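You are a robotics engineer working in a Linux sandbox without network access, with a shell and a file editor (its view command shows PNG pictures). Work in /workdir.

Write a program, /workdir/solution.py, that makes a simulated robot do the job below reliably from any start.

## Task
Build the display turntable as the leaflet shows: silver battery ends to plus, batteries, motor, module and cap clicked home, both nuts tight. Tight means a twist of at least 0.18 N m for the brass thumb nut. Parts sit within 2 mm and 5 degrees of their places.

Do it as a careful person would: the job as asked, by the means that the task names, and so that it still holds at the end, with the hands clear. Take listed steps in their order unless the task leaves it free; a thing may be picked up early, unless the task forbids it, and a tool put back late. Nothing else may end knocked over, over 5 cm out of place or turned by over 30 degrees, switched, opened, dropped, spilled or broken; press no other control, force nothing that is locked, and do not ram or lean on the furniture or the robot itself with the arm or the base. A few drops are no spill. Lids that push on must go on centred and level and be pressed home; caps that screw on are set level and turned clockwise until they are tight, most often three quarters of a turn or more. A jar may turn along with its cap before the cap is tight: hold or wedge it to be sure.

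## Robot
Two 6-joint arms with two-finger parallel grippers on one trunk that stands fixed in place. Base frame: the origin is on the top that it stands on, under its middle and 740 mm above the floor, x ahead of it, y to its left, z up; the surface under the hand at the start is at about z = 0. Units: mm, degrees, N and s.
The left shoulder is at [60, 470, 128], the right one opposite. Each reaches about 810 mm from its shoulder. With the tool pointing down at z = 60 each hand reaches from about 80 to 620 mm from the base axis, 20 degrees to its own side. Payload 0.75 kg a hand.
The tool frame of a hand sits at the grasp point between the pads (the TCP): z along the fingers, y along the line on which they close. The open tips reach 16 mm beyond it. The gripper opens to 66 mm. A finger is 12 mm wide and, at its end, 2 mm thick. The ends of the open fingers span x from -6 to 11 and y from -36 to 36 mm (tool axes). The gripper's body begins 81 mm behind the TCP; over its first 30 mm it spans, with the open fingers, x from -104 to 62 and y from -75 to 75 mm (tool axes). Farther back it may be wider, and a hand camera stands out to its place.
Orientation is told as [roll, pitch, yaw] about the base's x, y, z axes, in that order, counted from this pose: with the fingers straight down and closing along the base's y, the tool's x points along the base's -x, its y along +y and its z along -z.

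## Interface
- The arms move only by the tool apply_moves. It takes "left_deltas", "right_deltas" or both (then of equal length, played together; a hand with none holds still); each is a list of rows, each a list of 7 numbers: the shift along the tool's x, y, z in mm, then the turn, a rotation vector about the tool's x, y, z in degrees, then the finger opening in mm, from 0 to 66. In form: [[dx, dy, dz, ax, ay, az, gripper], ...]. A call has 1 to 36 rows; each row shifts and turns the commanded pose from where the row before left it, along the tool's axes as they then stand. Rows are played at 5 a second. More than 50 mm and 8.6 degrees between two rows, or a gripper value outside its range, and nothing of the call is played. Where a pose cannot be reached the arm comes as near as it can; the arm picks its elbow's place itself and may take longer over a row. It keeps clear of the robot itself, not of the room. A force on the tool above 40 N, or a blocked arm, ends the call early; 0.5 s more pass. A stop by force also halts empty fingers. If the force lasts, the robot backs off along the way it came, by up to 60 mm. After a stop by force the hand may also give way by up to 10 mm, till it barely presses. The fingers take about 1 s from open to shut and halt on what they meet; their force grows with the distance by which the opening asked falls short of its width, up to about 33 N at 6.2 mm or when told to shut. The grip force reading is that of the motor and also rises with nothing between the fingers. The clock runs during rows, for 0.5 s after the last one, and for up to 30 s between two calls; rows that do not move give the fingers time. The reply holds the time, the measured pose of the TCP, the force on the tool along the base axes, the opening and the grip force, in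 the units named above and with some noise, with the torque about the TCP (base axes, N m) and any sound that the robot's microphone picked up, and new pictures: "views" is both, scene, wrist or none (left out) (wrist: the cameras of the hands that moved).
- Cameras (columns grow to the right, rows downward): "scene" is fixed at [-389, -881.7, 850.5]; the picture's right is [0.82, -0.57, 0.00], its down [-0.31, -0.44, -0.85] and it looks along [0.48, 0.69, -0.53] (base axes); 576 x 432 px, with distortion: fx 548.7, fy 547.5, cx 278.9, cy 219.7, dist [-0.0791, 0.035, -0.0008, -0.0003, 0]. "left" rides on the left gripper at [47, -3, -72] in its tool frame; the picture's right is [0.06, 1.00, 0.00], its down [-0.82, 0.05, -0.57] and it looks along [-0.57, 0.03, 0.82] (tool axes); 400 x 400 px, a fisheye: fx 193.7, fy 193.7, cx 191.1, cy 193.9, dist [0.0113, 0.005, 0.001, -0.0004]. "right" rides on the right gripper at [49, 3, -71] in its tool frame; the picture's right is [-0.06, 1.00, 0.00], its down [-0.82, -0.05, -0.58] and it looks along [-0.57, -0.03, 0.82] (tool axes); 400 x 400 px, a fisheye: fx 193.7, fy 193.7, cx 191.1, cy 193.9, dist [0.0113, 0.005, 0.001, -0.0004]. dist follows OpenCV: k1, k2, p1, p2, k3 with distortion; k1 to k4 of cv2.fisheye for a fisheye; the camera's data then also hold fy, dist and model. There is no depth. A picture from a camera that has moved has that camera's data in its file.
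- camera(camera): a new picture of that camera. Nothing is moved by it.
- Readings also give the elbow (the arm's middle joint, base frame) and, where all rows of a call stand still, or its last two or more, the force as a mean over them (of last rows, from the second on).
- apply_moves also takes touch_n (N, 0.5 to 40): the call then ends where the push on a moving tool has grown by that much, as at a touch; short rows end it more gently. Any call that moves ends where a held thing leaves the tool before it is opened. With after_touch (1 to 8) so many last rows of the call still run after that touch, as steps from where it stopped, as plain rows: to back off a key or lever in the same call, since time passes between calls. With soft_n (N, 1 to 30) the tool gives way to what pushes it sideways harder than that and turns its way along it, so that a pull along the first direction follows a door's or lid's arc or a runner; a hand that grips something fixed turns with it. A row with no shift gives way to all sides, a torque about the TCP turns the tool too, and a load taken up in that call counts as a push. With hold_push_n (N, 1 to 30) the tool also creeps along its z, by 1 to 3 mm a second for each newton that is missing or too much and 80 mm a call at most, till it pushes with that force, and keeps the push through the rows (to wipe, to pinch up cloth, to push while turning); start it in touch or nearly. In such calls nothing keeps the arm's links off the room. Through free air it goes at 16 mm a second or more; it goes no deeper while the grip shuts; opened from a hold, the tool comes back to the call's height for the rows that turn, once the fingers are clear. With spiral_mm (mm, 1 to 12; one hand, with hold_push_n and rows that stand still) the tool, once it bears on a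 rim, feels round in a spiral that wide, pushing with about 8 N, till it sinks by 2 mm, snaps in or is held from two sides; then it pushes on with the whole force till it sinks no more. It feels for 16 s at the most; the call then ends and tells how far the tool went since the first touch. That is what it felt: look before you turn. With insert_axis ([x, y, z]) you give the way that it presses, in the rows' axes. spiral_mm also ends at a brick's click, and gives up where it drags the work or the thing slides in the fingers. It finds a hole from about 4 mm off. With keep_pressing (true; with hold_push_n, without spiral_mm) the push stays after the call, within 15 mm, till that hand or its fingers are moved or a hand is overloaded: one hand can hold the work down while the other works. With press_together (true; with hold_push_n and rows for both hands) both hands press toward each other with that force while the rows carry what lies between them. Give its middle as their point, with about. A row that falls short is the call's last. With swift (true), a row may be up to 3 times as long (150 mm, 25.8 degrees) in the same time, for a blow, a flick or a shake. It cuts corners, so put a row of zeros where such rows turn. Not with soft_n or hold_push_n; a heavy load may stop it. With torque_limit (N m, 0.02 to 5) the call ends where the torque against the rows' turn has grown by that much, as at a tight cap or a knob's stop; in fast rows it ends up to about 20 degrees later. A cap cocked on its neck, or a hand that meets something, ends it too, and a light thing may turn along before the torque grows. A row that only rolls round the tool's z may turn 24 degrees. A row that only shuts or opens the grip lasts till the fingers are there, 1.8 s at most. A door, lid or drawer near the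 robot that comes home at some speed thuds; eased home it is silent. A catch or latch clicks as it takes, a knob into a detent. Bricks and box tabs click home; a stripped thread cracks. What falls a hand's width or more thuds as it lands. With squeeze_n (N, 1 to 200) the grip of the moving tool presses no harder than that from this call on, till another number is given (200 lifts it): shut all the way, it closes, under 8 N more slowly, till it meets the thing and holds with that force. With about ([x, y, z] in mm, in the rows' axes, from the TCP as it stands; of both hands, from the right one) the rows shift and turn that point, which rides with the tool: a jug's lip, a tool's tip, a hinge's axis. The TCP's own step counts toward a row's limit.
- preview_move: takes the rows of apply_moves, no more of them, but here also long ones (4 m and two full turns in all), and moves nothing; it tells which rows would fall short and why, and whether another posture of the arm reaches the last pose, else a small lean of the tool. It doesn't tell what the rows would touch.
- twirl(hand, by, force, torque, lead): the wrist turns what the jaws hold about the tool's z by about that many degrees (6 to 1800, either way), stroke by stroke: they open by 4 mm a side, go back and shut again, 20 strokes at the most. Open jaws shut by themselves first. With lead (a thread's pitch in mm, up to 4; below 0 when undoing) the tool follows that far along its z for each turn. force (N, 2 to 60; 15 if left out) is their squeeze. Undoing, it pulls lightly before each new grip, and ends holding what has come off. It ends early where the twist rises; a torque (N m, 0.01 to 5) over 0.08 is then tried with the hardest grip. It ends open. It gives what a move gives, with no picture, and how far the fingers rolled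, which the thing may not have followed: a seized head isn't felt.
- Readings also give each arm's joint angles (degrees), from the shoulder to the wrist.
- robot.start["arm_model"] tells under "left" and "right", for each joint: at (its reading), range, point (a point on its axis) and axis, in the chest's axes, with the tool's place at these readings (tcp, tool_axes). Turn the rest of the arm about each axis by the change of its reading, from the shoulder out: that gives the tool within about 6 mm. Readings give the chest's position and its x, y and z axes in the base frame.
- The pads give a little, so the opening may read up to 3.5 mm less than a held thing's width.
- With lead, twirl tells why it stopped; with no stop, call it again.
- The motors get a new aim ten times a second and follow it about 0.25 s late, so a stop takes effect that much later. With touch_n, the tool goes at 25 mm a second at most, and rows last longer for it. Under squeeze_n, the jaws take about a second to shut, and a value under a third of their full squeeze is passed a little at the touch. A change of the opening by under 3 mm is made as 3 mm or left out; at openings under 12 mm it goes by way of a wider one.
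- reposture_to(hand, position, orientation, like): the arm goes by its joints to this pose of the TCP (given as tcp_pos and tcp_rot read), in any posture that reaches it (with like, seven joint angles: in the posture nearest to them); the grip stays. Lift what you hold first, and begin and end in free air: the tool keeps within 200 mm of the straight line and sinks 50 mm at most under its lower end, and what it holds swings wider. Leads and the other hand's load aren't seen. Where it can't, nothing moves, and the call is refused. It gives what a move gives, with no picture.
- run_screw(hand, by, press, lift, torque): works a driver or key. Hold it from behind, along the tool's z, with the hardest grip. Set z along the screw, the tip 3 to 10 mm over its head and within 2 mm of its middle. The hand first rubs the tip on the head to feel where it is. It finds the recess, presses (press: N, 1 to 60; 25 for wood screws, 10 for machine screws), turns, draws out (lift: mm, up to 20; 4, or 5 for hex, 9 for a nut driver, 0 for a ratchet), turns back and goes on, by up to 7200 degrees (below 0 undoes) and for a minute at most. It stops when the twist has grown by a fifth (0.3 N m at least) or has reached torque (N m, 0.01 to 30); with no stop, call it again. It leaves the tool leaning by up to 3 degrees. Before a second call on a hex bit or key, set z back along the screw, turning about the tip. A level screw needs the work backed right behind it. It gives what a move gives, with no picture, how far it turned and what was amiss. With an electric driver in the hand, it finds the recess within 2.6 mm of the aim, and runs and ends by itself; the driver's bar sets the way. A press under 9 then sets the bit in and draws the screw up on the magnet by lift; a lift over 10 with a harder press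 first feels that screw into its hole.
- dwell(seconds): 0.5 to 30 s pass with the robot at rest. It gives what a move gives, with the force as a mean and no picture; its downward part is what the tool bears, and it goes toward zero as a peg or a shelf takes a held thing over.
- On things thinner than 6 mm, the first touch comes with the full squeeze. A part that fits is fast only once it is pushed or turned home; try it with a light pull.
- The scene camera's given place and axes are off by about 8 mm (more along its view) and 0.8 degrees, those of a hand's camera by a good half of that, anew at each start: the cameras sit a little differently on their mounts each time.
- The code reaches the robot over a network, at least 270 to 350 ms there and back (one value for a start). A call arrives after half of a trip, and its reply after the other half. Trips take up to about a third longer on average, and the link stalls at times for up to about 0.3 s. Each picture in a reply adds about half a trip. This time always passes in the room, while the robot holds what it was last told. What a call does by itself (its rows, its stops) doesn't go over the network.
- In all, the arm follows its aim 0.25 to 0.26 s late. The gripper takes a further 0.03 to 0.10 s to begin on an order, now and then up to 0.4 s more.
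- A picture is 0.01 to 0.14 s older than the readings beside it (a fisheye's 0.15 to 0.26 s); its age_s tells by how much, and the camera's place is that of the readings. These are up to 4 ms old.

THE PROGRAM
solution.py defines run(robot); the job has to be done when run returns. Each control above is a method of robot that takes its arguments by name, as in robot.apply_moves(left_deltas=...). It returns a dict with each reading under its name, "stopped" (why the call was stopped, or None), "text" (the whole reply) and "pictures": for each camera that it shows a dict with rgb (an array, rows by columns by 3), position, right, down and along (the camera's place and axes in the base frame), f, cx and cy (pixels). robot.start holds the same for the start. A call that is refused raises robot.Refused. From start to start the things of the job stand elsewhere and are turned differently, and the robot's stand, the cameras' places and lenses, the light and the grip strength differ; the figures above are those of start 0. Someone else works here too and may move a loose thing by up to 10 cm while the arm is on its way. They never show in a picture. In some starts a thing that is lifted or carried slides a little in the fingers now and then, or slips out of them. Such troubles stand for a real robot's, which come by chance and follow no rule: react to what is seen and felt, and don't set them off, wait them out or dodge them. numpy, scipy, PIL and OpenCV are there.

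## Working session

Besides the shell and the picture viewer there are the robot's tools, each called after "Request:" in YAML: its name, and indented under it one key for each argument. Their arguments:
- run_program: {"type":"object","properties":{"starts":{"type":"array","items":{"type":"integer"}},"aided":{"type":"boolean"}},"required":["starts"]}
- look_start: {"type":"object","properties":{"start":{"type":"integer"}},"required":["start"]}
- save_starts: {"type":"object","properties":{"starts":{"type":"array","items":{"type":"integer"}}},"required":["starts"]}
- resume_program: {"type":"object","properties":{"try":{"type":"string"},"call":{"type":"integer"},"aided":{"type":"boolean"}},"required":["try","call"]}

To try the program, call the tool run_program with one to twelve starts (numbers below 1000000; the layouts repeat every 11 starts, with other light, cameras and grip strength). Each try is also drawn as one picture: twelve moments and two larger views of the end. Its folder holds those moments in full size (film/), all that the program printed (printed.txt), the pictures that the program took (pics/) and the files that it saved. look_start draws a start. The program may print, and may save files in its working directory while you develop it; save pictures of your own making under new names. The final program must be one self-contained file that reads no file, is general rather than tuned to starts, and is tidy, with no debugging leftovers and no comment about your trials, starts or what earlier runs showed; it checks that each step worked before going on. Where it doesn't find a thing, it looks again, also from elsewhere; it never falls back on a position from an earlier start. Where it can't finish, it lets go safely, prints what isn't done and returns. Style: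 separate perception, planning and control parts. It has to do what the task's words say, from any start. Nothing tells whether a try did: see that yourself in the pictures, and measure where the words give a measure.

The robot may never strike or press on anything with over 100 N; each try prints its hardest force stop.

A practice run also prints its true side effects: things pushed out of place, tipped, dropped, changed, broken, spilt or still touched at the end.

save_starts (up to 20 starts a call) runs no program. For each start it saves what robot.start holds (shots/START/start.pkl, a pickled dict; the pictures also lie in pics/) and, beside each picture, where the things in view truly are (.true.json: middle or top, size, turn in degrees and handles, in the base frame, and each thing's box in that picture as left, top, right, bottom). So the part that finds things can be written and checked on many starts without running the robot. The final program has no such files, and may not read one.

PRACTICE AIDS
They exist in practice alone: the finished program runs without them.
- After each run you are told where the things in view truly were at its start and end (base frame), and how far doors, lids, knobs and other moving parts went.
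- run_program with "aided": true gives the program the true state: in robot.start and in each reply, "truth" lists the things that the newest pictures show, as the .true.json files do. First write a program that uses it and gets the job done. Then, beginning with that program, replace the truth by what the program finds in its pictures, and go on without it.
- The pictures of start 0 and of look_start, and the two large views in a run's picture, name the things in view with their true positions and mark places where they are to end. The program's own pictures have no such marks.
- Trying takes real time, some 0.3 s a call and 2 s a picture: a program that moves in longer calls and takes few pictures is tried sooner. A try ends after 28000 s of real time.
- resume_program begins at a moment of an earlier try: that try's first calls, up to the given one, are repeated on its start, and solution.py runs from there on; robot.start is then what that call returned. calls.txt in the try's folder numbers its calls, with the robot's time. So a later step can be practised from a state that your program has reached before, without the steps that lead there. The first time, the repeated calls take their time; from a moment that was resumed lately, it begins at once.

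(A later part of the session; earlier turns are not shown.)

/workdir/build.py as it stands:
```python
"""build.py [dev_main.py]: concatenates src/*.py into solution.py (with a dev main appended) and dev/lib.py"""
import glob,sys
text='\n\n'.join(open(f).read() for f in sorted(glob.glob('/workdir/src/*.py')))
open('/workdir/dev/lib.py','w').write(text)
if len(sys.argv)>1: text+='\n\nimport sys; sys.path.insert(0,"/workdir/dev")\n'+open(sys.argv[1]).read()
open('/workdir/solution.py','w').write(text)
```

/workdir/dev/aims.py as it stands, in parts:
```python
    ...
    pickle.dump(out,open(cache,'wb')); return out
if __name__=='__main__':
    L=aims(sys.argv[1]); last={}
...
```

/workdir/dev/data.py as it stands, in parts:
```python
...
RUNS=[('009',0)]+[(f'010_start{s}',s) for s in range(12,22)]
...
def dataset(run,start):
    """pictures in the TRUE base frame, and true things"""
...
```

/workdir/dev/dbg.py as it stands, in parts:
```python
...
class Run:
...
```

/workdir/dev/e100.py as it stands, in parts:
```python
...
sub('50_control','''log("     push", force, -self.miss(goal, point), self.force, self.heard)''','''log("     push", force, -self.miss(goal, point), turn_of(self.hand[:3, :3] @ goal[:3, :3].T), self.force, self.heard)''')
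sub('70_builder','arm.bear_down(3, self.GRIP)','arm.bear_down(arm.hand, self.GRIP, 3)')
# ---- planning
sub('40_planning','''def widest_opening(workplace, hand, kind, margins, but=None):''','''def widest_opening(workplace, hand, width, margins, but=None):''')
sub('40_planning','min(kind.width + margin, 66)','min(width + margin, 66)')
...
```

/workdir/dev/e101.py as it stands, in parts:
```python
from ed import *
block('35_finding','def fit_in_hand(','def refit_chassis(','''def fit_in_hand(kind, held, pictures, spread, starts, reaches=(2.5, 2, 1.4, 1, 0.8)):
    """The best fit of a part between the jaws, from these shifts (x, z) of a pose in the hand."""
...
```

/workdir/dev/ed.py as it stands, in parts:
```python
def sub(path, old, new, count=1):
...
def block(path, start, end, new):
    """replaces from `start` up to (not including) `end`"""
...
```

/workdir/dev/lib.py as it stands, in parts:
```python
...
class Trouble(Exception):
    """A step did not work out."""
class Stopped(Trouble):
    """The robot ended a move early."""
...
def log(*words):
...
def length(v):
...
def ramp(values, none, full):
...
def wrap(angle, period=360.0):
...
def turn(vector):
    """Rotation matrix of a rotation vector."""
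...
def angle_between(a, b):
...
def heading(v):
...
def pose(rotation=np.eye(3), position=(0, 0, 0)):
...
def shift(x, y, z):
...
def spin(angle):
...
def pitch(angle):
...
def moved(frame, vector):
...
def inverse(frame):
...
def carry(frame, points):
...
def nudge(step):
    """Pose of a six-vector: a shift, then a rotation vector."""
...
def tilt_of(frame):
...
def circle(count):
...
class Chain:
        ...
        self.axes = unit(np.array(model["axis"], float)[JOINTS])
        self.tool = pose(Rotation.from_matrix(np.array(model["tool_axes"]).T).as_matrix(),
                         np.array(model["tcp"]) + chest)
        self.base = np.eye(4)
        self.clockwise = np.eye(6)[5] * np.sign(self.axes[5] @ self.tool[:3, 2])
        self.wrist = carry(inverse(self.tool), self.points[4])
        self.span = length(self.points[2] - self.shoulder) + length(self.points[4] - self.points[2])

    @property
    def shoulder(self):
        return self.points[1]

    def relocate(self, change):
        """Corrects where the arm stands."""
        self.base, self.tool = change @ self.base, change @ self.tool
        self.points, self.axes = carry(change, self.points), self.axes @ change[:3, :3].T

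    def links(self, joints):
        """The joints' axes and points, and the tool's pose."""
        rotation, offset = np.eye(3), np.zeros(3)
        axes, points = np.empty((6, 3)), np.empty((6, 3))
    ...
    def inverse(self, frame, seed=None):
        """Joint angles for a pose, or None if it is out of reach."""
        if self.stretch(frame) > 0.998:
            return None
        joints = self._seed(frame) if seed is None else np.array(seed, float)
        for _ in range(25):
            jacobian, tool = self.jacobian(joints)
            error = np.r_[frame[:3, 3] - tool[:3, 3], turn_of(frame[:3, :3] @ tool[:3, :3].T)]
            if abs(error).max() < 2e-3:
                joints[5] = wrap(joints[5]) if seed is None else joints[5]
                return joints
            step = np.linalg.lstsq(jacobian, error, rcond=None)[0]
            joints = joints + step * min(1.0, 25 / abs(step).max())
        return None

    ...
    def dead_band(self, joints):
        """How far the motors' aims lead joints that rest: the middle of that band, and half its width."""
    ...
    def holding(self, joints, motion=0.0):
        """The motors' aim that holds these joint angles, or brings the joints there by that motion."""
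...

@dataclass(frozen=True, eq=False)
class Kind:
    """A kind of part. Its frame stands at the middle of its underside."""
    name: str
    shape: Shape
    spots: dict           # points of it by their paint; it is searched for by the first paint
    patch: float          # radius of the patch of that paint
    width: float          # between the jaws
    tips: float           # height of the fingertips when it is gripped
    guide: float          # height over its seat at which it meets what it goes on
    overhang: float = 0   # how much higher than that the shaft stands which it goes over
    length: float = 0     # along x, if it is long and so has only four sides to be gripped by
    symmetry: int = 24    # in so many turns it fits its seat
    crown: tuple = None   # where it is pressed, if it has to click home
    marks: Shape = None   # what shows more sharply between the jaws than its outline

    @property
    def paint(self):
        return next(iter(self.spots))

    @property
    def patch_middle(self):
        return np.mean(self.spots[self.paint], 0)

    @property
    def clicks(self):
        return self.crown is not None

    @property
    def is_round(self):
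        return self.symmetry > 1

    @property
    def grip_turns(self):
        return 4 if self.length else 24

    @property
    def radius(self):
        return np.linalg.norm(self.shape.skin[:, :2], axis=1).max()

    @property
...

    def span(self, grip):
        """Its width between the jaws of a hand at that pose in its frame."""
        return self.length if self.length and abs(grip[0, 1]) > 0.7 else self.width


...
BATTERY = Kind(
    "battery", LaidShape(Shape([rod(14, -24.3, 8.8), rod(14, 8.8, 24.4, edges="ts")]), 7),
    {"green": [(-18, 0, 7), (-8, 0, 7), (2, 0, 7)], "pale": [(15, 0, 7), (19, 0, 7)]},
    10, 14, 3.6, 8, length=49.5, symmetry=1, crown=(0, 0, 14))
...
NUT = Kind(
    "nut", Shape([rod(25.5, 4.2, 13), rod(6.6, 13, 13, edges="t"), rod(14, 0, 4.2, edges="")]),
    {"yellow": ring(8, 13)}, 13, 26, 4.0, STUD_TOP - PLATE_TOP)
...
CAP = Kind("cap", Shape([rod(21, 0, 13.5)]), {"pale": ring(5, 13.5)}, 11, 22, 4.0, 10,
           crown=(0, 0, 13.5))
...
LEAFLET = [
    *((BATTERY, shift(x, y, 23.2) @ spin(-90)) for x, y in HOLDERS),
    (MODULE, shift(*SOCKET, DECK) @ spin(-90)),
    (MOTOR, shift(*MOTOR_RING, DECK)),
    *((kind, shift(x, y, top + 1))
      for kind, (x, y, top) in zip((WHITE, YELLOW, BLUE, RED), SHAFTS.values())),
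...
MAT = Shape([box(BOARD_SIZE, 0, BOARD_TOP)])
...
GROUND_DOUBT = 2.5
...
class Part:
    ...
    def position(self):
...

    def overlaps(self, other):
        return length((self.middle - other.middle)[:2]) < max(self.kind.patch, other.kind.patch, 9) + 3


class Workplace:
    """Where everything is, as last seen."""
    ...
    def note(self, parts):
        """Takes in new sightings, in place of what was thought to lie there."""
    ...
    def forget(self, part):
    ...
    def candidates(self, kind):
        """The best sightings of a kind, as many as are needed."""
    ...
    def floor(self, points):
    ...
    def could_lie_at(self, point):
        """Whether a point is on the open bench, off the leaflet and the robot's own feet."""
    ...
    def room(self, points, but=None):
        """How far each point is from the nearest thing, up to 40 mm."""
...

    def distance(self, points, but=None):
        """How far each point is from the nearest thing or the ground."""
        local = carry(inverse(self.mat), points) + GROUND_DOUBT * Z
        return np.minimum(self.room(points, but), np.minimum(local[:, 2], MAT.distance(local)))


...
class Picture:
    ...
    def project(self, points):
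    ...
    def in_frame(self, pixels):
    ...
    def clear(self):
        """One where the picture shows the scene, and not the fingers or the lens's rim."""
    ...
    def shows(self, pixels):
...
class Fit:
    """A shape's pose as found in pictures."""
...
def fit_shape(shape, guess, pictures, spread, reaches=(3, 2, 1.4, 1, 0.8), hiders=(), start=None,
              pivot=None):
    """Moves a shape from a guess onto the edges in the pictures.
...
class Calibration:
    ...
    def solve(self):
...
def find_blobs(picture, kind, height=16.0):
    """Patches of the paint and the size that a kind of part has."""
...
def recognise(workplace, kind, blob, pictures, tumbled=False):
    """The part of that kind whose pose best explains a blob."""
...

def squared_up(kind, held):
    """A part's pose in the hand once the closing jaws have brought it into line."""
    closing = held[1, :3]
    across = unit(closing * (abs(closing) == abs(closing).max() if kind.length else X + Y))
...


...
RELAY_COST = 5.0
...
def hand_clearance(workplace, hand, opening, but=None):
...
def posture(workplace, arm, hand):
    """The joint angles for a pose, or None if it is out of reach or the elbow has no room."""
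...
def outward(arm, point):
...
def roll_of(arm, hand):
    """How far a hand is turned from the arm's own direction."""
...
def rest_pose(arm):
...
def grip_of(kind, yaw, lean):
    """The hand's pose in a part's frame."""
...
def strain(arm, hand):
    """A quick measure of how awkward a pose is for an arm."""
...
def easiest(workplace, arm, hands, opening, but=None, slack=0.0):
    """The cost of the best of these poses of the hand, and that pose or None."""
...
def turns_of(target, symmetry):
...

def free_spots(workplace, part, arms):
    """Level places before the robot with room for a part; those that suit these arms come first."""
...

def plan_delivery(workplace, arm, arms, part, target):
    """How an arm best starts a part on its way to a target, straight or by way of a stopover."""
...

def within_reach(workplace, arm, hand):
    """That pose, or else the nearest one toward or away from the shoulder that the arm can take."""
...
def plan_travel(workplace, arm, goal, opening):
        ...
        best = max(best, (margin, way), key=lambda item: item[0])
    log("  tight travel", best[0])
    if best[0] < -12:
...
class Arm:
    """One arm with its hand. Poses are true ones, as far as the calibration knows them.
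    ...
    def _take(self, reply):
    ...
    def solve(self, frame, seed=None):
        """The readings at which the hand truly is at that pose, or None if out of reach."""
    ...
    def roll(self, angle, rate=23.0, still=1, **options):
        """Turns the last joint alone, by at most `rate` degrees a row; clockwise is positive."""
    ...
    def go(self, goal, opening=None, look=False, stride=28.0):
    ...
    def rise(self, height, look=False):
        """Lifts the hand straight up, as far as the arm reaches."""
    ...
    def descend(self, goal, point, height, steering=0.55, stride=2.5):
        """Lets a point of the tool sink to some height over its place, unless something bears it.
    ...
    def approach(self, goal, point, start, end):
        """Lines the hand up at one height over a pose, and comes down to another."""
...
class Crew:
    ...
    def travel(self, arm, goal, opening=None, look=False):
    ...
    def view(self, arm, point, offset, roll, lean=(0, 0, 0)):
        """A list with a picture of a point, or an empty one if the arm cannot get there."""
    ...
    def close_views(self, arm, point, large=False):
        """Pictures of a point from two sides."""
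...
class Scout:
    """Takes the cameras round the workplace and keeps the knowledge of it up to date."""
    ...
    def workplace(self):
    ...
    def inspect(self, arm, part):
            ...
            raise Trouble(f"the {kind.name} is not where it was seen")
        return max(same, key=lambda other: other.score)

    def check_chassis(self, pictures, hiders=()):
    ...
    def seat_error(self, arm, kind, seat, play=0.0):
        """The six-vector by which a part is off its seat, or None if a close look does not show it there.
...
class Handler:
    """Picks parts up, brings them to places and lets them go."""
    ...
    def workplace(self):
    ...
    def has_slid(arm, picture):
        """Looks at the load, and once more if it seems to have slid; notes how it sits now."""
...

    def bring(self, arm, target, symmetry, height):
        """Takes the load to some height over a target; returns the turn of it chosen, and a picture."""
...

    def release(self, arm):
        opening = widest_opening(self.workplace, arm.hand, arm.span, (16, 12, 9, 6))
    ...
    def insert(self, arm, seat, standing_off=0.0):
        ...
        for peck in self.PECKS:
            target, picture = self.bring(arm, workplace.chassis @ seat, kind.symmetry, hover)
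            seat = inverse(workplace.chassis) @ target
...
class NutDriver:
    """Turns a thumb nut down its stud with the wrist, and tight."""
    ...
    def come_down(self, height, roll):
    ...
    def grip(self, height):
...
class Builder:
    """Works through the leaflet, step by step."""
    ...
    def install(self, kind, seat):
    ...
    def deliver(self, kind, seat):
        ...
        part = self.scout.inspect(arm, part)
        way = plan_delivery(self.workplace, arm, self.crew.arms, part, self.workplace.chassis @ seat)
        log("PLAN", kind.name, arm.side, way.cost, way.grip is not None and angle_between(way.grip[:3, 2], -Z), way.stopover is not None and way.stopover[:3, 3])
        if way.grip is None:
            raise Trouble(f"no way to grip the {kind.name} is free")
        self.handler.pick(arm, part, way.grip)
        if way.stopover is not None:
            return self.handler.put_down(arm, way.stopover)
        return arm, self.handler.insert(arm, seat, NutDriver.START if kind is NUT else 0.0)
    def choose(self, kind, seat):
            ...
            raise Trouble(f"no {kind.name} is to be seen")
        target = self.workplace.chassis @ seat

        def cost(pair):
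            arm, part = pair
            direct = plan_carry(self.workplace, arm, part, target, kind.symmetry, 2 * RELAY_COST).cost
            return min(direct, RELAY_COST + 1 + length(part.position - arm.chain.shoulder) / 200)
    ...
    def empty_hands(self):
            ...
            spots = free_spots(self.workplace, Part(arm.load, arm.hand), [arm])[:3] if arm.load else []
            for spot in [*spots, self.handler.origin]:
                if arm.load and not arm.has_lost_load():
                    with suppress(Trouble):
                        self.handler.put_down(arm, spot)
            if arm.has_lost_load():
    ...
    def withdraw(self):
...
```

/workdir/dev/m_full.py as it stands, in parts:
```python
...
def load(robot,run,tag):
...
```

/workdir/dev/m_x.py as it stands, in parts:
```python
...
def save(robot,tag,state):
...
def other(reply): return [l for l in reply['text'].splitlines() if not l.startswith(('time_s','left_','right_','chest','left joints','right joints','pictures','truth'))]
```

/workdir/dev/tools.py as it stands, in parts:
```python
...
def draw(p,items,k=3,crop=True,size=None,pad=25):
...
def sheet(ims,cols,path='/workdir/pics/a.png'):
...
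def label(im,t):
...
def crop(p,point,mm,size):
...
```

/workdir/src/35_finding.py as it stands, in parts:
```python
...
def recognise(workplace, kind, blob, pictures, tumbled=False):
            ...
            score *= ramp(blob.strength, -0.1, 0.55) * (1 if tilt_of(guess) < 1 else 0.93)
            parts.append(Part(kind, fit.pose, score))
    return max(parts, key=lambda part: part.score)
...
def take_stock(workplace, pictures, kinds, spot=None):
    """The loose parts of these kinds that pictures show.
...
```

View /workdir/pics/a.png

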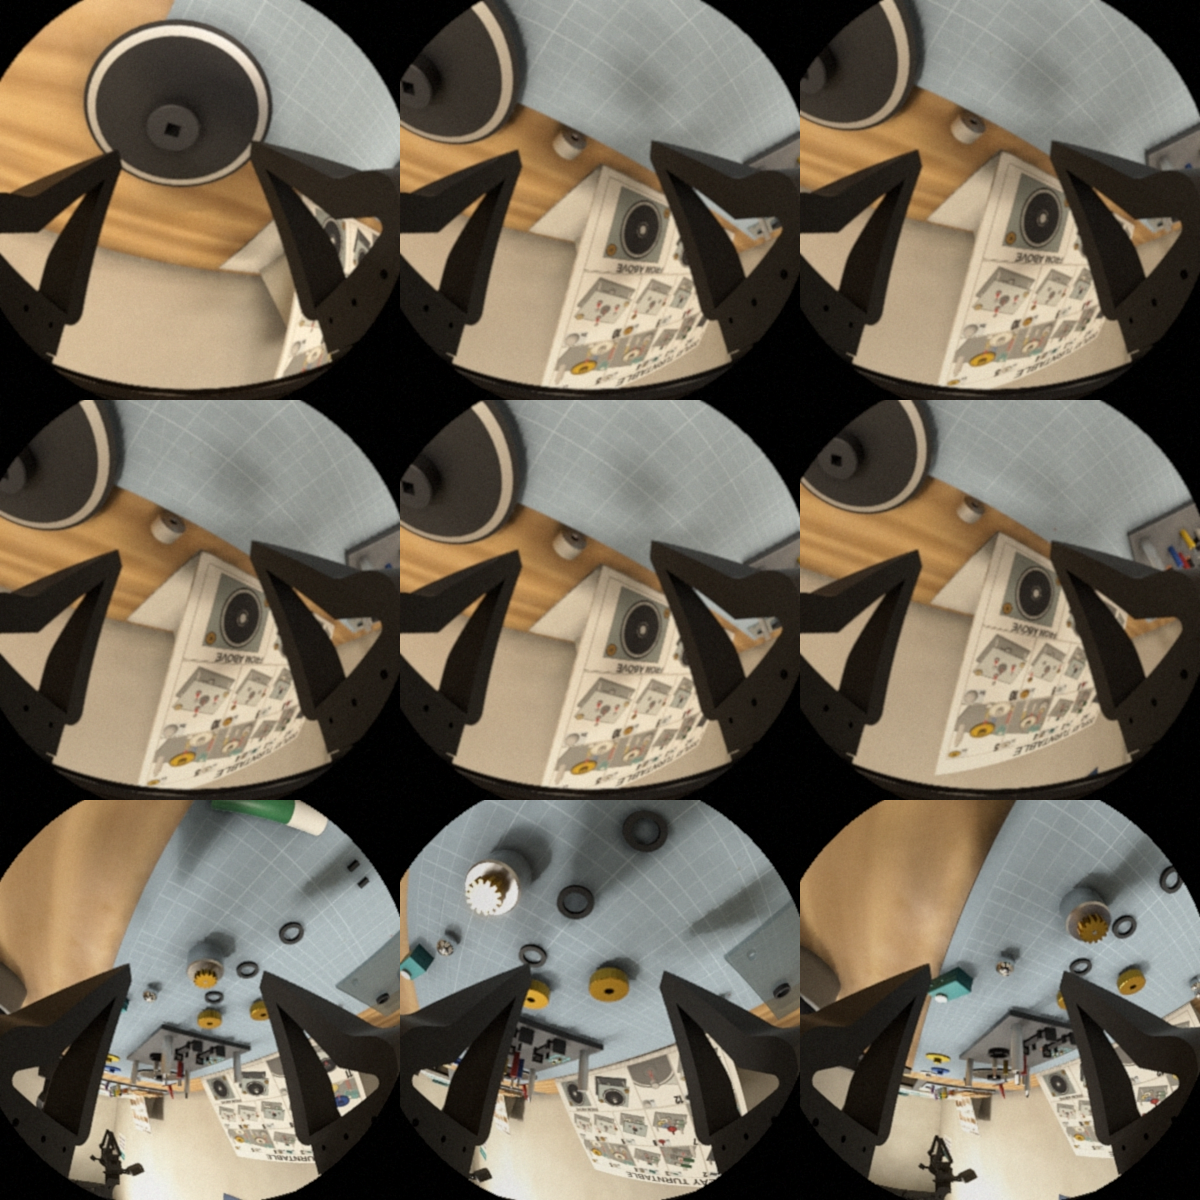

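```bash
cd /workdir/dev && cat > t82.py <<'EOF'
from data import *
lib.log=lambda *a: None
ims=[]
arms,P,T,C=dataset('009',0); w=Workplace(C); c=np.array([500,-113,11.])
for p in sorted(P,key=lambda p:length(p.eye-c)):
    uv=p.project(c)
    if p.side=='right' and p.in_frame(uv) and len(ims)<12 and p.shows(uv[None,None]): ims.append(label(crop(p,c,28,220),str((p.eye-c).round())))
for run,start in RUNS[1:]:
    if start%11 in (2,5,1):
        arms,P,T,C=dataset(run,start); c=np.array([t for t in T if t['kind'] is CAP][0]['centre'],float)
        for p in [p for p in sorted(P,key=lambda p:length(p.eye-c)) if p.in_frame(p.project(c))][:2]: ims.append(label(crop(p,c,28,220),f'{start} '+str((p.eye-c).round())))
sheet(ims,6)
EOF
python3 t82.py
```

```text
(no output)
```

View /workdir/pics/a.png

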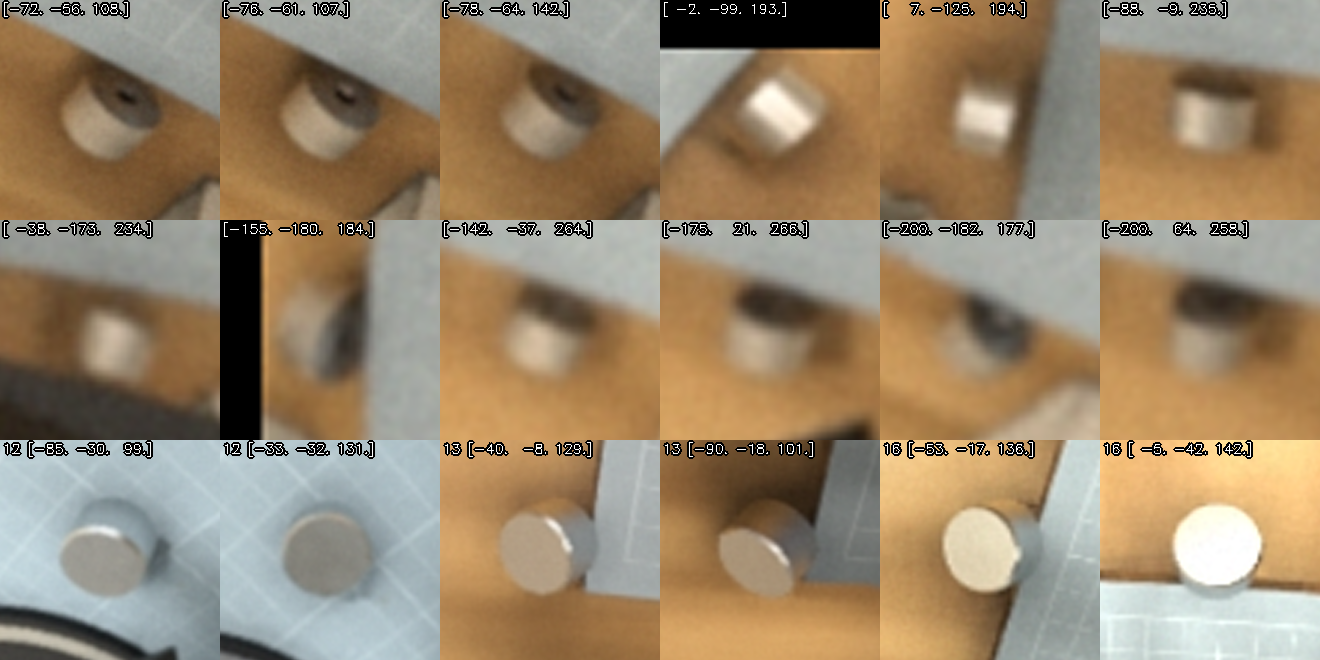

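```bash
cd /workdir/dev && cat > e102.py <<'EOF'
from ed import *
sub('20_kit','''    def span(self, grip):''','''    def tipped(self, tilt):
        """Its pose when it is tipped about its y, and touches the ground with its middle over the origin."""
        frame = pitch(tilt) @ shift(0, 0, -self.height / 2)
        return moved(frame, -carry(frame, self.shape.skin)[:, 2].min() * Z)

    def span(self, grip):''')
sub('25_workplace','''    def overlaps(self, other):''','''    @property
    def has_tumbled(self):
        return tilt_of(self.pose) > 65

    def overlaps(self, other):''')
block('40_planning','@dataclass\nclass Carry:','def free_spots(','''@dataclass
class Carry:
    """A way to take a part somewhere: to its seat or, for another grip, to one of some stopovers."""
    cost: float = np.inf
    grip: np.ndarray = None
    stopovers: list = None


def grip_groups(part, symmetry):
    """Leans with their grips, in groups that a target with that symmetry does not tell apart."""
    kind = part.kind
    if part.has_tumbled:
        return [(lean, [grip_of(kind, 90 + side + yaw, side + lean)])
                for lean in LEANS for side in (-90, 90) for yaw in (0, 15, -15)]
    yaws = np.arange(kind.grip_turns) * 360 / kind.grip_turns
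    count = len(yaws) if kind.length else len(yaws) // symmetry
    return [(lean, [grip_of(kind, yaw, lean) for yaw in yaws[first::count]])
            for lean in LEANS for first in range(count)]


def plan_carry(workplace, arm, part, targets, bound=np.inf, but=None):
    """The grip with which an arm best takes a part to one of these poses."""
    kind, best, but = part.kind, Carry(bound), but or part
    options = []
    for lean, grips in grip_groups(part, len(targets)):
        ends = [part.pose @ grip for grip in grips], [target @ grips[0] for target in targets]
        width = kind.span(grips[0])
        oddness = (lean / 20) ** 2 + 2 * (width > kind.width)
        least = oddness + sum(min(strain(arm, hand) for hand in hands) for hands in ends)
        options.append((least, oddness, width, ends))
    for least, oddness, width, (takes, puts) in sorted(options, key=lambda option: option[0]):
        if least >= best.cost:
            break
        taking, hand = easiest(workplace, arm, takes, width + 9, but)
        if taking < best.cost:
            cost = oddness + taking + easiest(workplace, arm, puts, width + 6, but)[0]
            if cost < best.cost:
                best = Carry(cost, inverse(part.pose) @ hand)
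    return best if best.grip is not None else Carry()


''')
block('40_planning','def plan_delivery(','def within_reach(','''def plan_righting(workplace, arm, part):
    """How a part that lies on its side is tipped onto its foot, or else laid where that can be done."""
    best, kind = Carry(), part.kind
    for spot in free_spots(workplace, part, [arm])[:3]:
        facing = spot @ spin(heading(-outward(arm, spot[:3, 3])))
        standing = [turned @ kind.tipped(28) for turned in turns_of(spot, 24)]
        lying = [facing @ spin(yaw) @ kind.tipped(90) for yaw in (0, 30, -30)]
        for detour, targets in ((0, standing), (3 * RELAY_COST, lying)):
            way = plan_carry(workplace, arm, part, targets, best.cost - detour)
            if way.grip is not None:
                best = Carry(way.cost + detour, way.grip, targets)
    return best


def plan_delivery(workplace, arm, arms, part, targets):
    """How an arm best starts a part on its way to one of these poses, straight or by way of a stopover."""
    if part.has_tumbled:
        return plan_righting(workplace, arm, part)
    best = plan_carry(workplace, arm, part, targets)
    for second in arms:
        for spot in free_spots(workplace, part, {arm, second})[:3] if best.cost > RELAY_COST + 1 else ():
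            bound = best.cost - RELAY_COST
            last = plan_carry(workplace, second, Part(part.kind, spot), targets, bound, part)
            if last.cost < bound:
                stopovers = turns_of(spot, 24)
                first = plan_carry(workplace, arm, part, stopovers, bound - last.cost)
                if first.cost < np.inf:
                    best = Carry(first.cost + last.cost + RELAY_COST, first.grip, stopovers)
    return best


''')
block('70_builder','    def bring(self','    def release(','''    def bring(self, arm, targets, height):
        """Takes the load to some height over one of these poses; returns that one, and a picture."""
        for _ in range(3):
            hands = [target @ inverse(arm.held) for target in targets]
            goal = easiest(self.workplace, arm, hands, arm.span + 4, slack=2.0)[1]
            if goal is None:
                raise Trouble(f"the {arm.load.name} cannot be put there as it is held")
            target = goal @ arm.held
            picture = self.crew.travel(arm, within_reach(self.workplace, arm, moved(goal, height * Z)), look=True)
            if not self.has_slid(arm, picture):
                break
        return target, picture

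    def put_down(self, arm, targets):
        """Sets the load down on the bench at one of these poses."""
        target, _ = self.bring(arm, targets, 26)
        arm.approach(target @ inverse(arm.held), arm.held[:3, 3], 18, 4)
        self.let_down(arm)

    def let_down(self, arm):
        """Lowers the load where it is till something bears it, and lets it go."""
        skin = carry(arm.hand @ arm.held, arm.load.shape.skin)
        drop = (skin[:, 2] - self.workplace.floor(skin)).min()
        arm.heard = ""
        arm.descend(moved(arm.hand, -drop * Z), arm.held[:3, 3], -6, steering=0, stride=2)
        part = Part(arm.load, arm.hand @ arm.held)
        self.release(arm)
        self.workplace.note([part])

''')
sub('70_builder','self.bring(arm, workplace.chassis @ seat, kind.symmetry, hover)','self.bring(arm, turns_of(workplace.chassis @ seat, kind.symmetry), hover)')
block('70_builder','        way = plan_delivery(','        if way.grip is None','''        targets = turns_of(self.workplace.chassis @ seat, kind.symmetry)
        way = plan_delivery(self.workplace, arm, self.crew.arms, part, targets)
        log("PLAN", kind.name, arm.side, way.cost, way.grip is not None and (angle_between(way.grip[:3, 2], -Z) // 1, kind.span(way.grip)), way.stopovers and (way.stopovers[0][:3, 3], tilt_of(way.stopovers[0])))
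''')
sub('70_builder','''        if way.stopover is not None:
            return self.handler.put_down(arm, way.stopover)''','''        if way.stopovers:
            return self.handler.put_down(arm, way.stopovers)''')
sub('70_builder','''        target = self.workplace.chassis @ seat

        def cost''','''        targets = turns_of(self.workplace.chassis @ seat, kind.symmetry)

        def cost''')
sub('70_builder','plan_carry(self.workplace, arm, part, target, kind.symmetry, 2 * RELAY_COST)','plan_carry(self.workplace, arm, part, targets, 2 * RELAY_COST)')
sub('70_builder','''            for spot in [*spots, self.handler.origin]:''','''            for targets in [*(turns_of(spot, 24) for spot in spots), [self.handler.origin]]:''')
sub('70_builder','self.handler.put_down(arm, spot)','self.handler.put_down(arm, targets)')
sub('35_finding','def squared_up(','''def shows_hole(part, picture):
    """Whether a picture shows a hole in the middle of a part's underside."""
    place = fit_shape(part.kind.shape, part.pose, [picture], (2, 2, 2, 4, 1, 0.01)).pose
    grey = picture.rgb.mean(2, dtype=np.float32)
    inner, outer = (cv2.remap(grey, np.float32(picture.project(carry(place, points))[None]), None, cv2.INTER_LINEAR)
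                    for points in (np.vstack([r * circle(12) for r in (0, 1.2, 2.4, 3.6)]), 7 * circle(24)))
    log("  hole", inner.min(), np.percentile(outer, (10, 30, 50)))
    return inner.min() < 0.8 * np.percentile(outer, 30)


def squared_up(''')
sub('60_crew','''        return max(same, key=lambda other: other.score)
''','''        part = max(same, key=lambda other: other.score)
        if part.has_tumbled:
            self._tell_ends(arm, part)
        return part

    def _tell_ends(self, arm, part):
        """Finds out which end of a part that lies on its side is the underside."""
        reverse, away = shift(0, 0, part.kind.height) @ pose(turn(X * 180)), outward(arm, part.position)
        if part.pose[:3, 2] @ away < 0:
            part.pose = part.pose @ reverse
        pictures = self.crew.view(arm, part.position, (-25, 0, 35), wrap(heading(part.pose[:3, 2]) - heading(away)))
        if not any(shows_hole(part, picture) for picture in pictures):
            part.pose = part.pose @ reverse
''')
EOF
python3 e102.py && cd .. && python3 build.py && cd dev && cat > t83.py <<'EOF'
from data import *
lib.log=lambda *a: print(*a)
arms,P,T,C=dataset('009',0); w=Workplace(C); c=np.array([500,-113,11.])
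ps=[p for p in sorted(P,key=lambda p:length(p.eye-c)) if p.side=='right'][:3]
b=max(find_blobs(ps[0],CAP),key=lambda b:b.strength-length(b.point-c)/50); r=recognise(w,CAP,b,ps,True); print(r.pose,r.score)
rev=shift(0,0,13.5)@pose(turn(X*180))
if r.pose[0,2]<0: r.pose=r.pose@rev
print([shows_hole(r,p) for p in ps])
L=pickle.load(open('layouts.pkl','rb'))
for run,start in RUNS[1:]:
    arms,P,T,C=dataset(run,start); fr=[f for n,f in L[start%11][1] if n=='cap'][0]; c=fr[:3,3]
    print(start,[shows_hole(Part(CAP,fr@rev),p) for p in [p for p in sorted(P,key=lambda p:length(p.eye-c)) if p.in_frame(p.project(c)) and p.shows(p.project(c)[None,None])][:1]])
# complete the layouts
from lib import *
L[0][1].append(('platter',shift(468,-258,10.2)@pitch(8))); L[0][1].append(('cap',shift(476,-141,0)@spin(-3)@CAP.tipped(90)))
L[3][1].append(('battery',shift(191,273,12)@spin(27)))
if len(L[0][1])==16: pickle.dump(L,open('layouts.pkl','wb'))
EOF
python3 t83.py
```

```text
[[  -0.04   -0.17    0.98  493.41]
 [   0.01    0.99    0.17 -113.66]
 [  -1.      0.01   -0.04   10.74]
 [   0.      0.      0.      1.  ]] 0.5542816648063582
  hole 21.979168 [52.21 53.72 57.69]
  hole 26.110352 [46.43 51.5  58.57]
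  hole 34.432617 [56.17 59.78 61.43]
[np.True_, np.True_, np.True_]
  hole 147.22917 [146.24 150.07 151.29]
12 [np.False_]
  hole 142.89551 [142.84 143.81 144.74]
13 [np.False_]
  hole 142.30208 [140.78 144.74 146.8 ]
14 [np.False_]
  hole 108.73047 [111.18 112.35 114.74]
15 [np.False_]
  hole 202.72136 [202.59 206.68 208.19]
16 [np.False_]
  hole 140.63542 [140.56 143.36 148.35]
17 [np.False_]
  hole 119.8151 [120.94 122.48 123.76]
18 [np.False_]
  hole 192.64323 [180.44 199.15 205.1 ]
19 [np.False_]
  hole 114.99706 [113.7  117.64 122.99]
20 [np.False_]
  hole 117.50846 [114.82 120.52 129.85]
21 [np.False_]
```

```bash
cd /workdir/dev && cat > sim.py <<'EOF'
"""kinematic dry run of the Builder: python3 sim.py LAYOUTS [seed] ; seed>0 displaces parts at random"""
import sys,pickle,time,lib
from lib import *
np.set_printoptions(precision=0,suppress=True,linewidth=200)
KINDS={k.name:k for k,_ in LEAFLET}
OUT=[]; V='-v' in sys.argv
def log(*a):
    if a[0]=='PLAN':
        if V or a[3]>4: OUT.append(f"{a[1]}:{a[2][0]}{a[3]:.0f}"+(f"/{a[4][0]:.0f}" if a[4] else '')+(f"w{a[4][1]:.0f}" if a[4] and a[4][1]!=KINDS[a[1]].width else '')+(f"->{a[5][0][:2]}" if a[5] else ''))
    elif a[0] in('TROUBLE','  tight travel','  no view'): OUT.append('\n  !'+' '.join(f'{x:.0f}' if isinstance(x,float) else str(x) for x in a)+'\n  ')
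lib.log=log; lib.print=lambda *a:None
class Fake:
    def __init__(s,start): s.start=start
    class Refused(Exception): pass
class Pic:
    def __init__(s,arm): s.hand=arm.hand
B=[None]; WORST=[0,'']; ROWS=[0]
def settle(arm,aim):
    arm.aim=aim; arm.joints=aim-arm.chain.dead_band(aim)[0]; arm.width=max(arm.opening,arm.span if arm.load else getattr(arm,'between',0) if arm.opening==0 else 0)
def _send(s,steps,aim,look=False,**o): ROWS[0]+=len(steps)+4; settle(s,aim)
Arm._send=_send; Arm.picture=lambda s:Pic(s)
def reposture(s,j): settle(s,np.array(j)); s.knows_aim=True
Arm.reposture=reposture
def body(s,f):
    r=length((s.chain.shoulder-f[:3,3])[:2]); return r<165 and f[2,3]<90
Arm.meets_own_body=body
def put(s,frame):
    q=s.solve(frame,s.joints)
    if q is None: raise Stopped('out of reach')
    settle(s,s.chain.holding(q))
def descend(s,goal,point,height,**o): height=max(height,0); put(s,moved(goal,height*Z)); ROWS[0]+=40; return height
Arm.descend=descend; Arm.align=lambda s,goal,point: put(s,goal)
def push(s,goal,point,limit): s.heard='snap'
Arm.push=push
_follow=Arm.follow
def follow(s,way,opening=None,look=False):
    for q in way:
        if body(s,s.calibration.hand(q)): OUT.append(f'\n  !body {s.calibration.hand(q)[:3,3]}\n  '); break
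    return _follow(s,way,opening,look)
Arm.follow=follow
lib.track=lambda part,pic: True; lib.find_grasp=lambda k,e,p:e; lib.find_slide=lambda *a:None; lib.refit_chassis=lambda w,*a:w.chassis
lib.find_in_seat=lambda w,k,seat,p: Fit(w.chassis@seat,1,None,100); lib.find_square=lambda g,p: g@spin(RNG.uniform(0,90)); lib.shows_hole=lambda part,p: part.pose[:3,2]@TRUE[0]>0
TRUE=[None]
def inspect(s,arm,part):
    s.crew.close_views(arm,part.position+part.kind.height*Z,part.kind.radius>50)
    if 20<tilt_of(part.pose)<40 and getattr(part,'first',None) is None: part.pose=shift(*part.position[:2],s.workplace.floor(part.position))
    if part.has_tumbled: TRUE[0]=part.pose[:3,2]; s._tell_ends(arm,part)
    return part
Scout.inspect=inspect
_pick=Handler.pick
def pick(s,arm,part,grip): arm.between=part.kind.span(grip); _pick(s,arm,part,grip)
Handler.pick=pick
def drive(s):
    s.scout.seat_error(s.arm,NUT,s.seat); s.come_down(6,150); s.arm.roll(300); s.arm.rise(20); s.come_down(.3,30); s.arm.rise(20); return True
NutDriver.drive=drive
def survey(s,stagger=0): raise Trouble('survey')
def go(n,seed):
    global RNG; RNG=np.random.default_rng(seed*100+n)
    C,parts=pickle.load(open('/workdir/dev/layouts.pkl','rb'))[n]
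    b=Builder(Fake(pickle.load(open(f'/workdir/shots/{n}/start.pkl','rb')))); w=b.crew.workplace=Workplace(C)
    w.loose=[Part(KINDS[k],f) for k,f in parts]
    for p in w.loose: p.first=1
    if seed:
        for i in RNG.permutation(16)[:8]:
            p=w.loose[i]
            for _ in range(30):
                c=p.position+RNG.uniform(40,100)*circle(360)[RNG.integers(360)]; fl=w.floor(c+p.kind.radius*circle(16)); c[2]=fl[0]
                f=shift(*c)@spin(RNG.uniform(0,360)); sk=carry(f,p.kind.shape.skin)
                if np.ptp(fl)==0 and all(w.could_lie_at(x) for x in sk[::3]) and w.room(np.vstack([sk,c+7*Z]),p).min()>10 and min(length((c-a.chain.shoulder)[:2]) for a in b.crew.arms)<560: p.pose=f; break
    for a in b.crew.arms: a.reposture(a.solve(rest_pose(a)))
    OUT.clear(); ROWS[0]=0; t=time.time(); fails=[]
    Scout.survey=survey
    for kind,seat in LEAFLET:
        try: b.install(kind,seat)
        except Trouble as e:
            OUT.append(f'\n  FAIL {kind.name} {[p.position for p in w.candidates(kind)]} {e}\n  '); c=w.candidates(kind)
            if c: w.forget(c[0])
            w.built.append(Part(kind,C@seat))
            for a in b.crew.arms: a.load=None
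    b.withdraw()
    o=[]; 
    for x in OUT:
        if x not in o: o.append(x)
    print(n,seed,f'{time.time()-t:.0f}s rows {ROWS[0]}',' '.join(o).replace('\n   \n','\n'),flush=True)
if __name__=='__main__':
    for n in eval(sys.argv[1]):
        go(n,int(sys.argv[2]) if len(sys.argv)>2 and sys.argv[2]!='-v' else 0)
EOF
export OMP_NUM_THREADS=1 OPENBLAS_NUM_THREADS=1; (timeout 550 python3 sim.py "range(0,11,2)" > s0.txt 2>&1 &) ; timeout 550 python3 sim.py "range(1,11,2)" > s1.txt 2>&1; sleep 20; cat s0.txt s1.txt | cut -c1-420
```

```text
0 0 42s rows 6436 battery:linf 
  !TROUBLE no way to grip the battery is free
  FAIL battery [array([208., 523.,  -1.])] no way to grip the battery is free
   module:l5/7 blue gear:r4/14 red gear:r5/0->[199. -45.] platter:r6/21 cap:r16/97->[ 189. -114.] cap:r10/68->[ 184. -120.]
2 0 17s rows 5472 nut:r7/21 nut:l11/36
4 0 42s rows 5547 battery:l8/13 module:linf 
  !TROUBLE no way to grip the module is free
  FAIL module [array([209., 462.,   7.])] no way to grip the module is free
  
1 0 36s rows 6442 battery:linf 
  !TROUBLE no way to grip the battery is free
  FAIL battery [array([210., 200.,  -7.])] no way to grip the battery is free
   blue gear:l5/14 red gear:r5/0->[175.  15.] platter:r5/0->[127. -60.] cap:r5/0->[175.  15.]
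3 0 22s rows 6072 battery:l8/0->[367. 120.] battery:l5/13 
  !  tight travel -2
   nut:l5/0->[139. -45.] 
  !  tight travel -1
   ball:l5/14
5 0 16s rows 5649 battery:l4/14 nut:l6/0->[175.  15.]
7 0 23s rows 6668 motor:l5/21 blue gear:r5/0->[175.  15.] red gear:r5/0->[175. -30.] platter:r5/0->[127.  60.] cap:r5/0->[175.  15.]
9 0 39s rows 6429 module:linf 
  !TROUBLE no way to grip the module is free
  FAIL module [array([211., 441.,   9.])] no way to grip the module is free
   blue gear:l5/14 red gear:r6/7->[175. -30.] nut:l8/20 platter:r5/0->[127.  60.] cap:r5/0->[175.  15.]
```

```bash
cd /workdir/dev && cat s0.txt | tail -n +9 | cut -c1-420; cat > t84.py <<'EOF'
from sim import *
np.set_printoptions(precision=1)
for n,name,xy in ((0,'battery',(208,523)),(1,'battery',(210,200)),(4,'module',(209,462)),(9,'module',(211,441))):
    C,parts=pickle.load(open('/workdir/dev/layouts.pkl','rb'))[n]
    b=Builder(Fake(pickle.load(open(f'/workdir/shots/{n}/start.pkl','rb')))); w=b.crew.workplace=Workplace(C); w.loose=[Part(KINDS[k],f) for k,f in parts]
    p=[p for p in w.loose if length(p.position[:2]-xy)<5][0]; arm=b.crew.arms[0]
    print(n,name,p.position,'x',p.pose[:3,0].round(2),'z',p.pose[:3,2].round(2),'mat edges',C[:2,3]-(150,400),C[:2,3]+(150,400),'near',[(q.kind.name,q.position) for q in w.loose if q is not p and length(q.position-p.position)<70])
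    rows=[]
    for lean,grips in grip_groups(p,1):
        h=p.pose@grips[0]; wd=p.kind.span(grips[0])
        rows.append((hand_clearance(w,h,wd+9,p),lean,wd,round(strain(arm,h),1),posture(w,arm,moved(h,15*Z)) is not None,arm.solve(h) is not None,body(arm,h),round(length((h[:3,3]-arm.chain.shoulder)[:2]))))
    for r in sorted(rows,reverse=True)[:7]: print('   ',np.round(r[0],1),r[1:])
EOF
python3 t84.py
```

```text
  
0 battery [207.7 523.1  -0.8] x [ 1.  -0.2 -0. ] z [ 0. -0.  1.] mat edges [ 163. -290.] [463. 510.] near []
    3.3 (-45, 49.5, 8.6, True, True, np.True_, 161)
    2.5 (36, 49.5, 5.2, True, True, np.True_, 162)
    2.2 (-36, 49.5, 5.7, True, True, np.True_, 160)
    0.9 (28, 49.5, 3.2, True, True, np.True_, 161)
    0.6 (-28, 49.5, 3.7, True, True, np.True_, 159)
    -0.7 (21, 49.5, 1.9, True, True, np.True_, 160)
    -0.9 (-21, 49.5, 2.4, True, True, np.True_, 159)
1 battery [209.9 199.6  -6.8] x [ 0. -1. -0.] z [-0. -0.  1.] mat edges [ 213. -290.] [513. 510.] near [('ball', array([246., 240.,  10.]))]
    -2.2 (-45, 49.5, 8.1, True, True, False, 306)
    -3.5 (36, 49.5, 5.7, True, True, False, 306)
    -3.8 (-36, 49.5, 5.2, True, True, False, 307)
    -4.5 (0, 49.5, 0.2, True, True, False, 310)
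    -4.6 (14, 49.5, 1.4, True, True, False, 307)
    -4.6 (-7, 49.5, 0.8, True, True, False, 309)
    -4.6 (0, 14, 1.8, True, True, False, 308)
4 module [208.7 462.3   7. ] x [ 0.2  0.9 -0.5] z [0.  0.5 0.9] mat edges [ 163. -340.] [463. 460.] near [('ball', array([267., 452.,  10.]))]
    2.3 (14, 32, 3.6, True, True, np.True_, 153)
    2.3 (21, 32, 4.2, True, True, np.True_, 155)
    2.2 (28, 32, 5.2, True, True, np.True_, 156)
    2.2 (-14, 32, 8.2, True, True, np.True_, 150)
    2.1 (-21, 32, 8.9, True, True, np.True_, 152)
    2.0 (-28, 32, 9.9, True, True, np.True_, 153)
    2.0 (-36, 32, 11.4, True, True, np.True_, 155)
9 module [210.9 440.8   8.9] x [ 0.7 -0.7  0.4] z [-0.6 -0.1  0.8] mat edges [ 213. -290.] [513. 510.] near []
    3.6 (45, 18, 4.6, True, True, np.True_, 150)
    1.7 (-55, 18, 9.6, True, True, np.True_, 149)
    -1.0 (-45, 18, 7.8, True, True, np.True_, 147)
    -7.9 (36, 18, 3.6, True, True, np.True_, 149)
    -9.6 (55, 18, 6.4, True, True, np.True_, 152)
    -11.8 (55, 32, 4.1, True, True, np.True_, 147)
    -12.9 (-36, 18, 6.8, True, True, np.True_, 146)
```

```bash
cd /workdir/dev && cat > t85.py <<'EOF'
from data import *
lib.log=lambda *a: None
arms,P,T,C=dataset('010_start12',12); w=Workplace(C)
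t=[t for t in T if t['kind'] is BATTERY and abs(t['centre'][1]-200)<20][0]; print({k:v for k,v in t.items() if k!='kind'}); c=np.array(t['centre'])
ps=sorted([p for p in P if p.tag not in('calib','') and length((p.eye-c)[:2])<160],key=lambda p:length(p.eye-c))[:3]
ims=[]
for sel in (ps,ps[:2],ps[1:],ps[::2]):
    f=[q for q in take_stock(w,sel,[BATTERY],c) if length((q.middle-c)[:2])<35]
    print([(q.position.round(1),q.pose[:3,2].round(2),round(q.score,2)) for q in f])
    if sel is ps: ims=[label(draw(p,[(BATTERY.shape,f[0].pose)],k=5,size=400),str((p.eye-c).round())) for p in ps]
sheet(ims,3)
EOF
python3 t85.py
```

```text
{'name': 'green battery', 'centre': [203.0, 197.0, 7.0], 'size': [50.0, 14.0, 14.0], 'yaw': -88.0, 'tilt': 0, 'foot_top_z': [0.0, 14.0]}
[(array([209.9, 199.6,  -6.8]), array([-0., -0.,  1.]), np.float64(0.48))]
[(array([210. , 200.4,  -6.7]), array([-0., -0.,  1.]), np.float64(0.62))]
[(array([204. , 199.6,  -0.6]), array([-0., -0.,  1.]), np.float64(0.57))]
[(array([210.1, 198.7,  -8.2]), array([-0., -0.,  1.]), np.float64(0.52))]
```

View /workdir/pics/a.png

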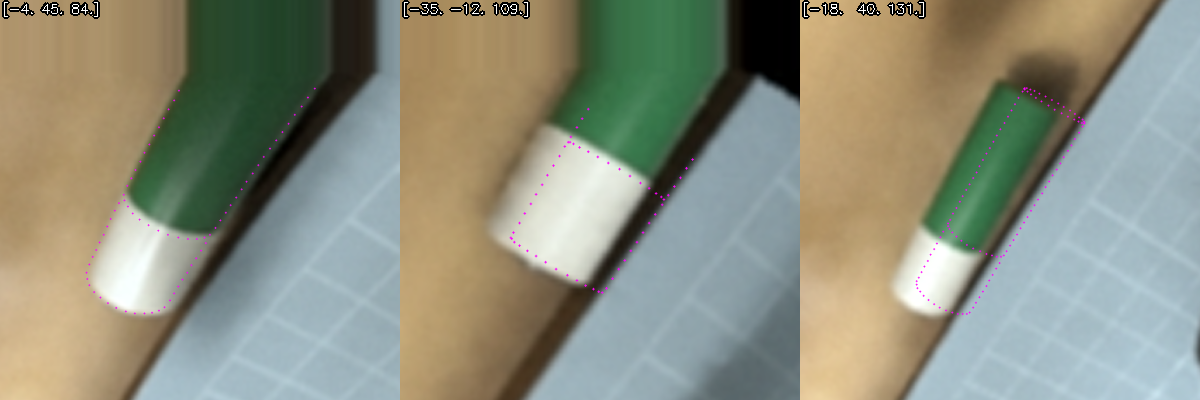

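```bash
cd /workdir/dev && cat > e103.py <<'EOF'
from ed import *
block('25_workplace','    def distance(self, points, but=None):',None,'''    def from_ground(self, points):
        local = carry(inverse(self.mat), points)
        return np.minimum(local[:, 2], MAT.distance(local))

    def distance(self, points, but=None):
        """How far each point is from the nearest thing or the ground."""
        return np.minimum(self.room(points, but), self.from_ground(points + GROUND_DOUBT * Z))
''')
sub('35_finding','''            parts.append(Part(kind, fit.pose, score))''','''            score *= ramp(abs(workplace.from_ground(carry(fit.pose, kind.shape.skin)).min()), 9, 3.5)
            parts.append(Part(kind, fit.pose, score))''')
EOF
python3 e103.py && cd .. && python3 build.py && cd dev && python3 t85.py; cat rec.py | head -40; cat > t86.py <<'EOF'
from dbg import *
import os
rows=[]
for d in sorted(glob.glob('/workdir/runs/03[2-5]*')):
    if not glob.glob(d+'/state_*.pkl'): continue
    R=Run(os.path.basename(d)); last=None
    for n in sorted(R.log):
        e=R.log[n]
        if e['name']=='preview_move':
            side='left' if 'left_deltas' in e['args'] else 'right'; a=R.arms[side]; a._take(last)
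            f=a.hand@nudge(np.array(e['args'][side+'_deltas'][0][:6]))
            o=outward(a,f[:3,3]); rows.append((length((f[:3,3]-a.chain.shoulder)[:2]),f[2,3],roll_of(a,f),np.degrees(np.arcsin(f[:3,2]@o)),np.degrees(np.arcsin(f[:3,2]@np.cross(Z,o))),'no clear' in e['reply']['text']))
        elif 'left_tcp_pos' in e['reply']: last=e['reply']
rows=np.array(rows); np.save('body.npy',rows); print(len(rows),rows[:,5].sum())
for r in rows[rows[:,0]<200][np.argsort(rows[rows[:,0]<200][:,0])][::max(1,int((rows[:,0]<200).sum()/70))]: print(r.round().astype(int))
EOF
python3 t86.py | paste - - - | column -t | head -40
```

```text
{'name': 'green battery', 'centre': [203.0, 197.0, 7.0], 'size': [50.0, 14.0, 14.0], 'yaw': -88.0, 'tilt': 0, 'foot_top_z': [0.0, 14.0]}
[(array([208.4, 199.1,   1.6]), array([0., 0., 1.]), np.float64(0.36))]
[]
[(array([204. , 199.6,  -0.6]), array([-0., -0.,  1.]), np.float64(0.57))]
[]
import pickle, time
class Rec:
    """Logs every call and reply of a try."""
    def __init__(s, robot):
        s._r=robot; s.start=robot.start; s.Refused=robot.Refused
        s._f=open('log.pkl','wb'); s.n=0; s.t0=time.time(); s._put('start',{},robot.start)
    def _put(s,name,k,r):
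        pickle.dump(dict(name=name,args=k,reply=r,n=s.n,wall=time.time()-s.t0),s._f); s._f.flush()
    def __getattr__(s,name):
        def call(**k):
            s.n+=1
            r=getattr(s._r,name)(**k); s._put(name,k,r); return r
        return call
    def note(s,tag,**k): s._put('note:'+tag,k,None)
def read(run):
    import glob
    p=glob.glob(f'/workdir/runs/{run}*/log.pkl')[0]
    out=[]
    with open(p,'rb') as f:
        while True:
            try: out.append(pickle.load(f))
            except (EOFError,pickle.UnpicklingError): return outbash: column: command not found
```

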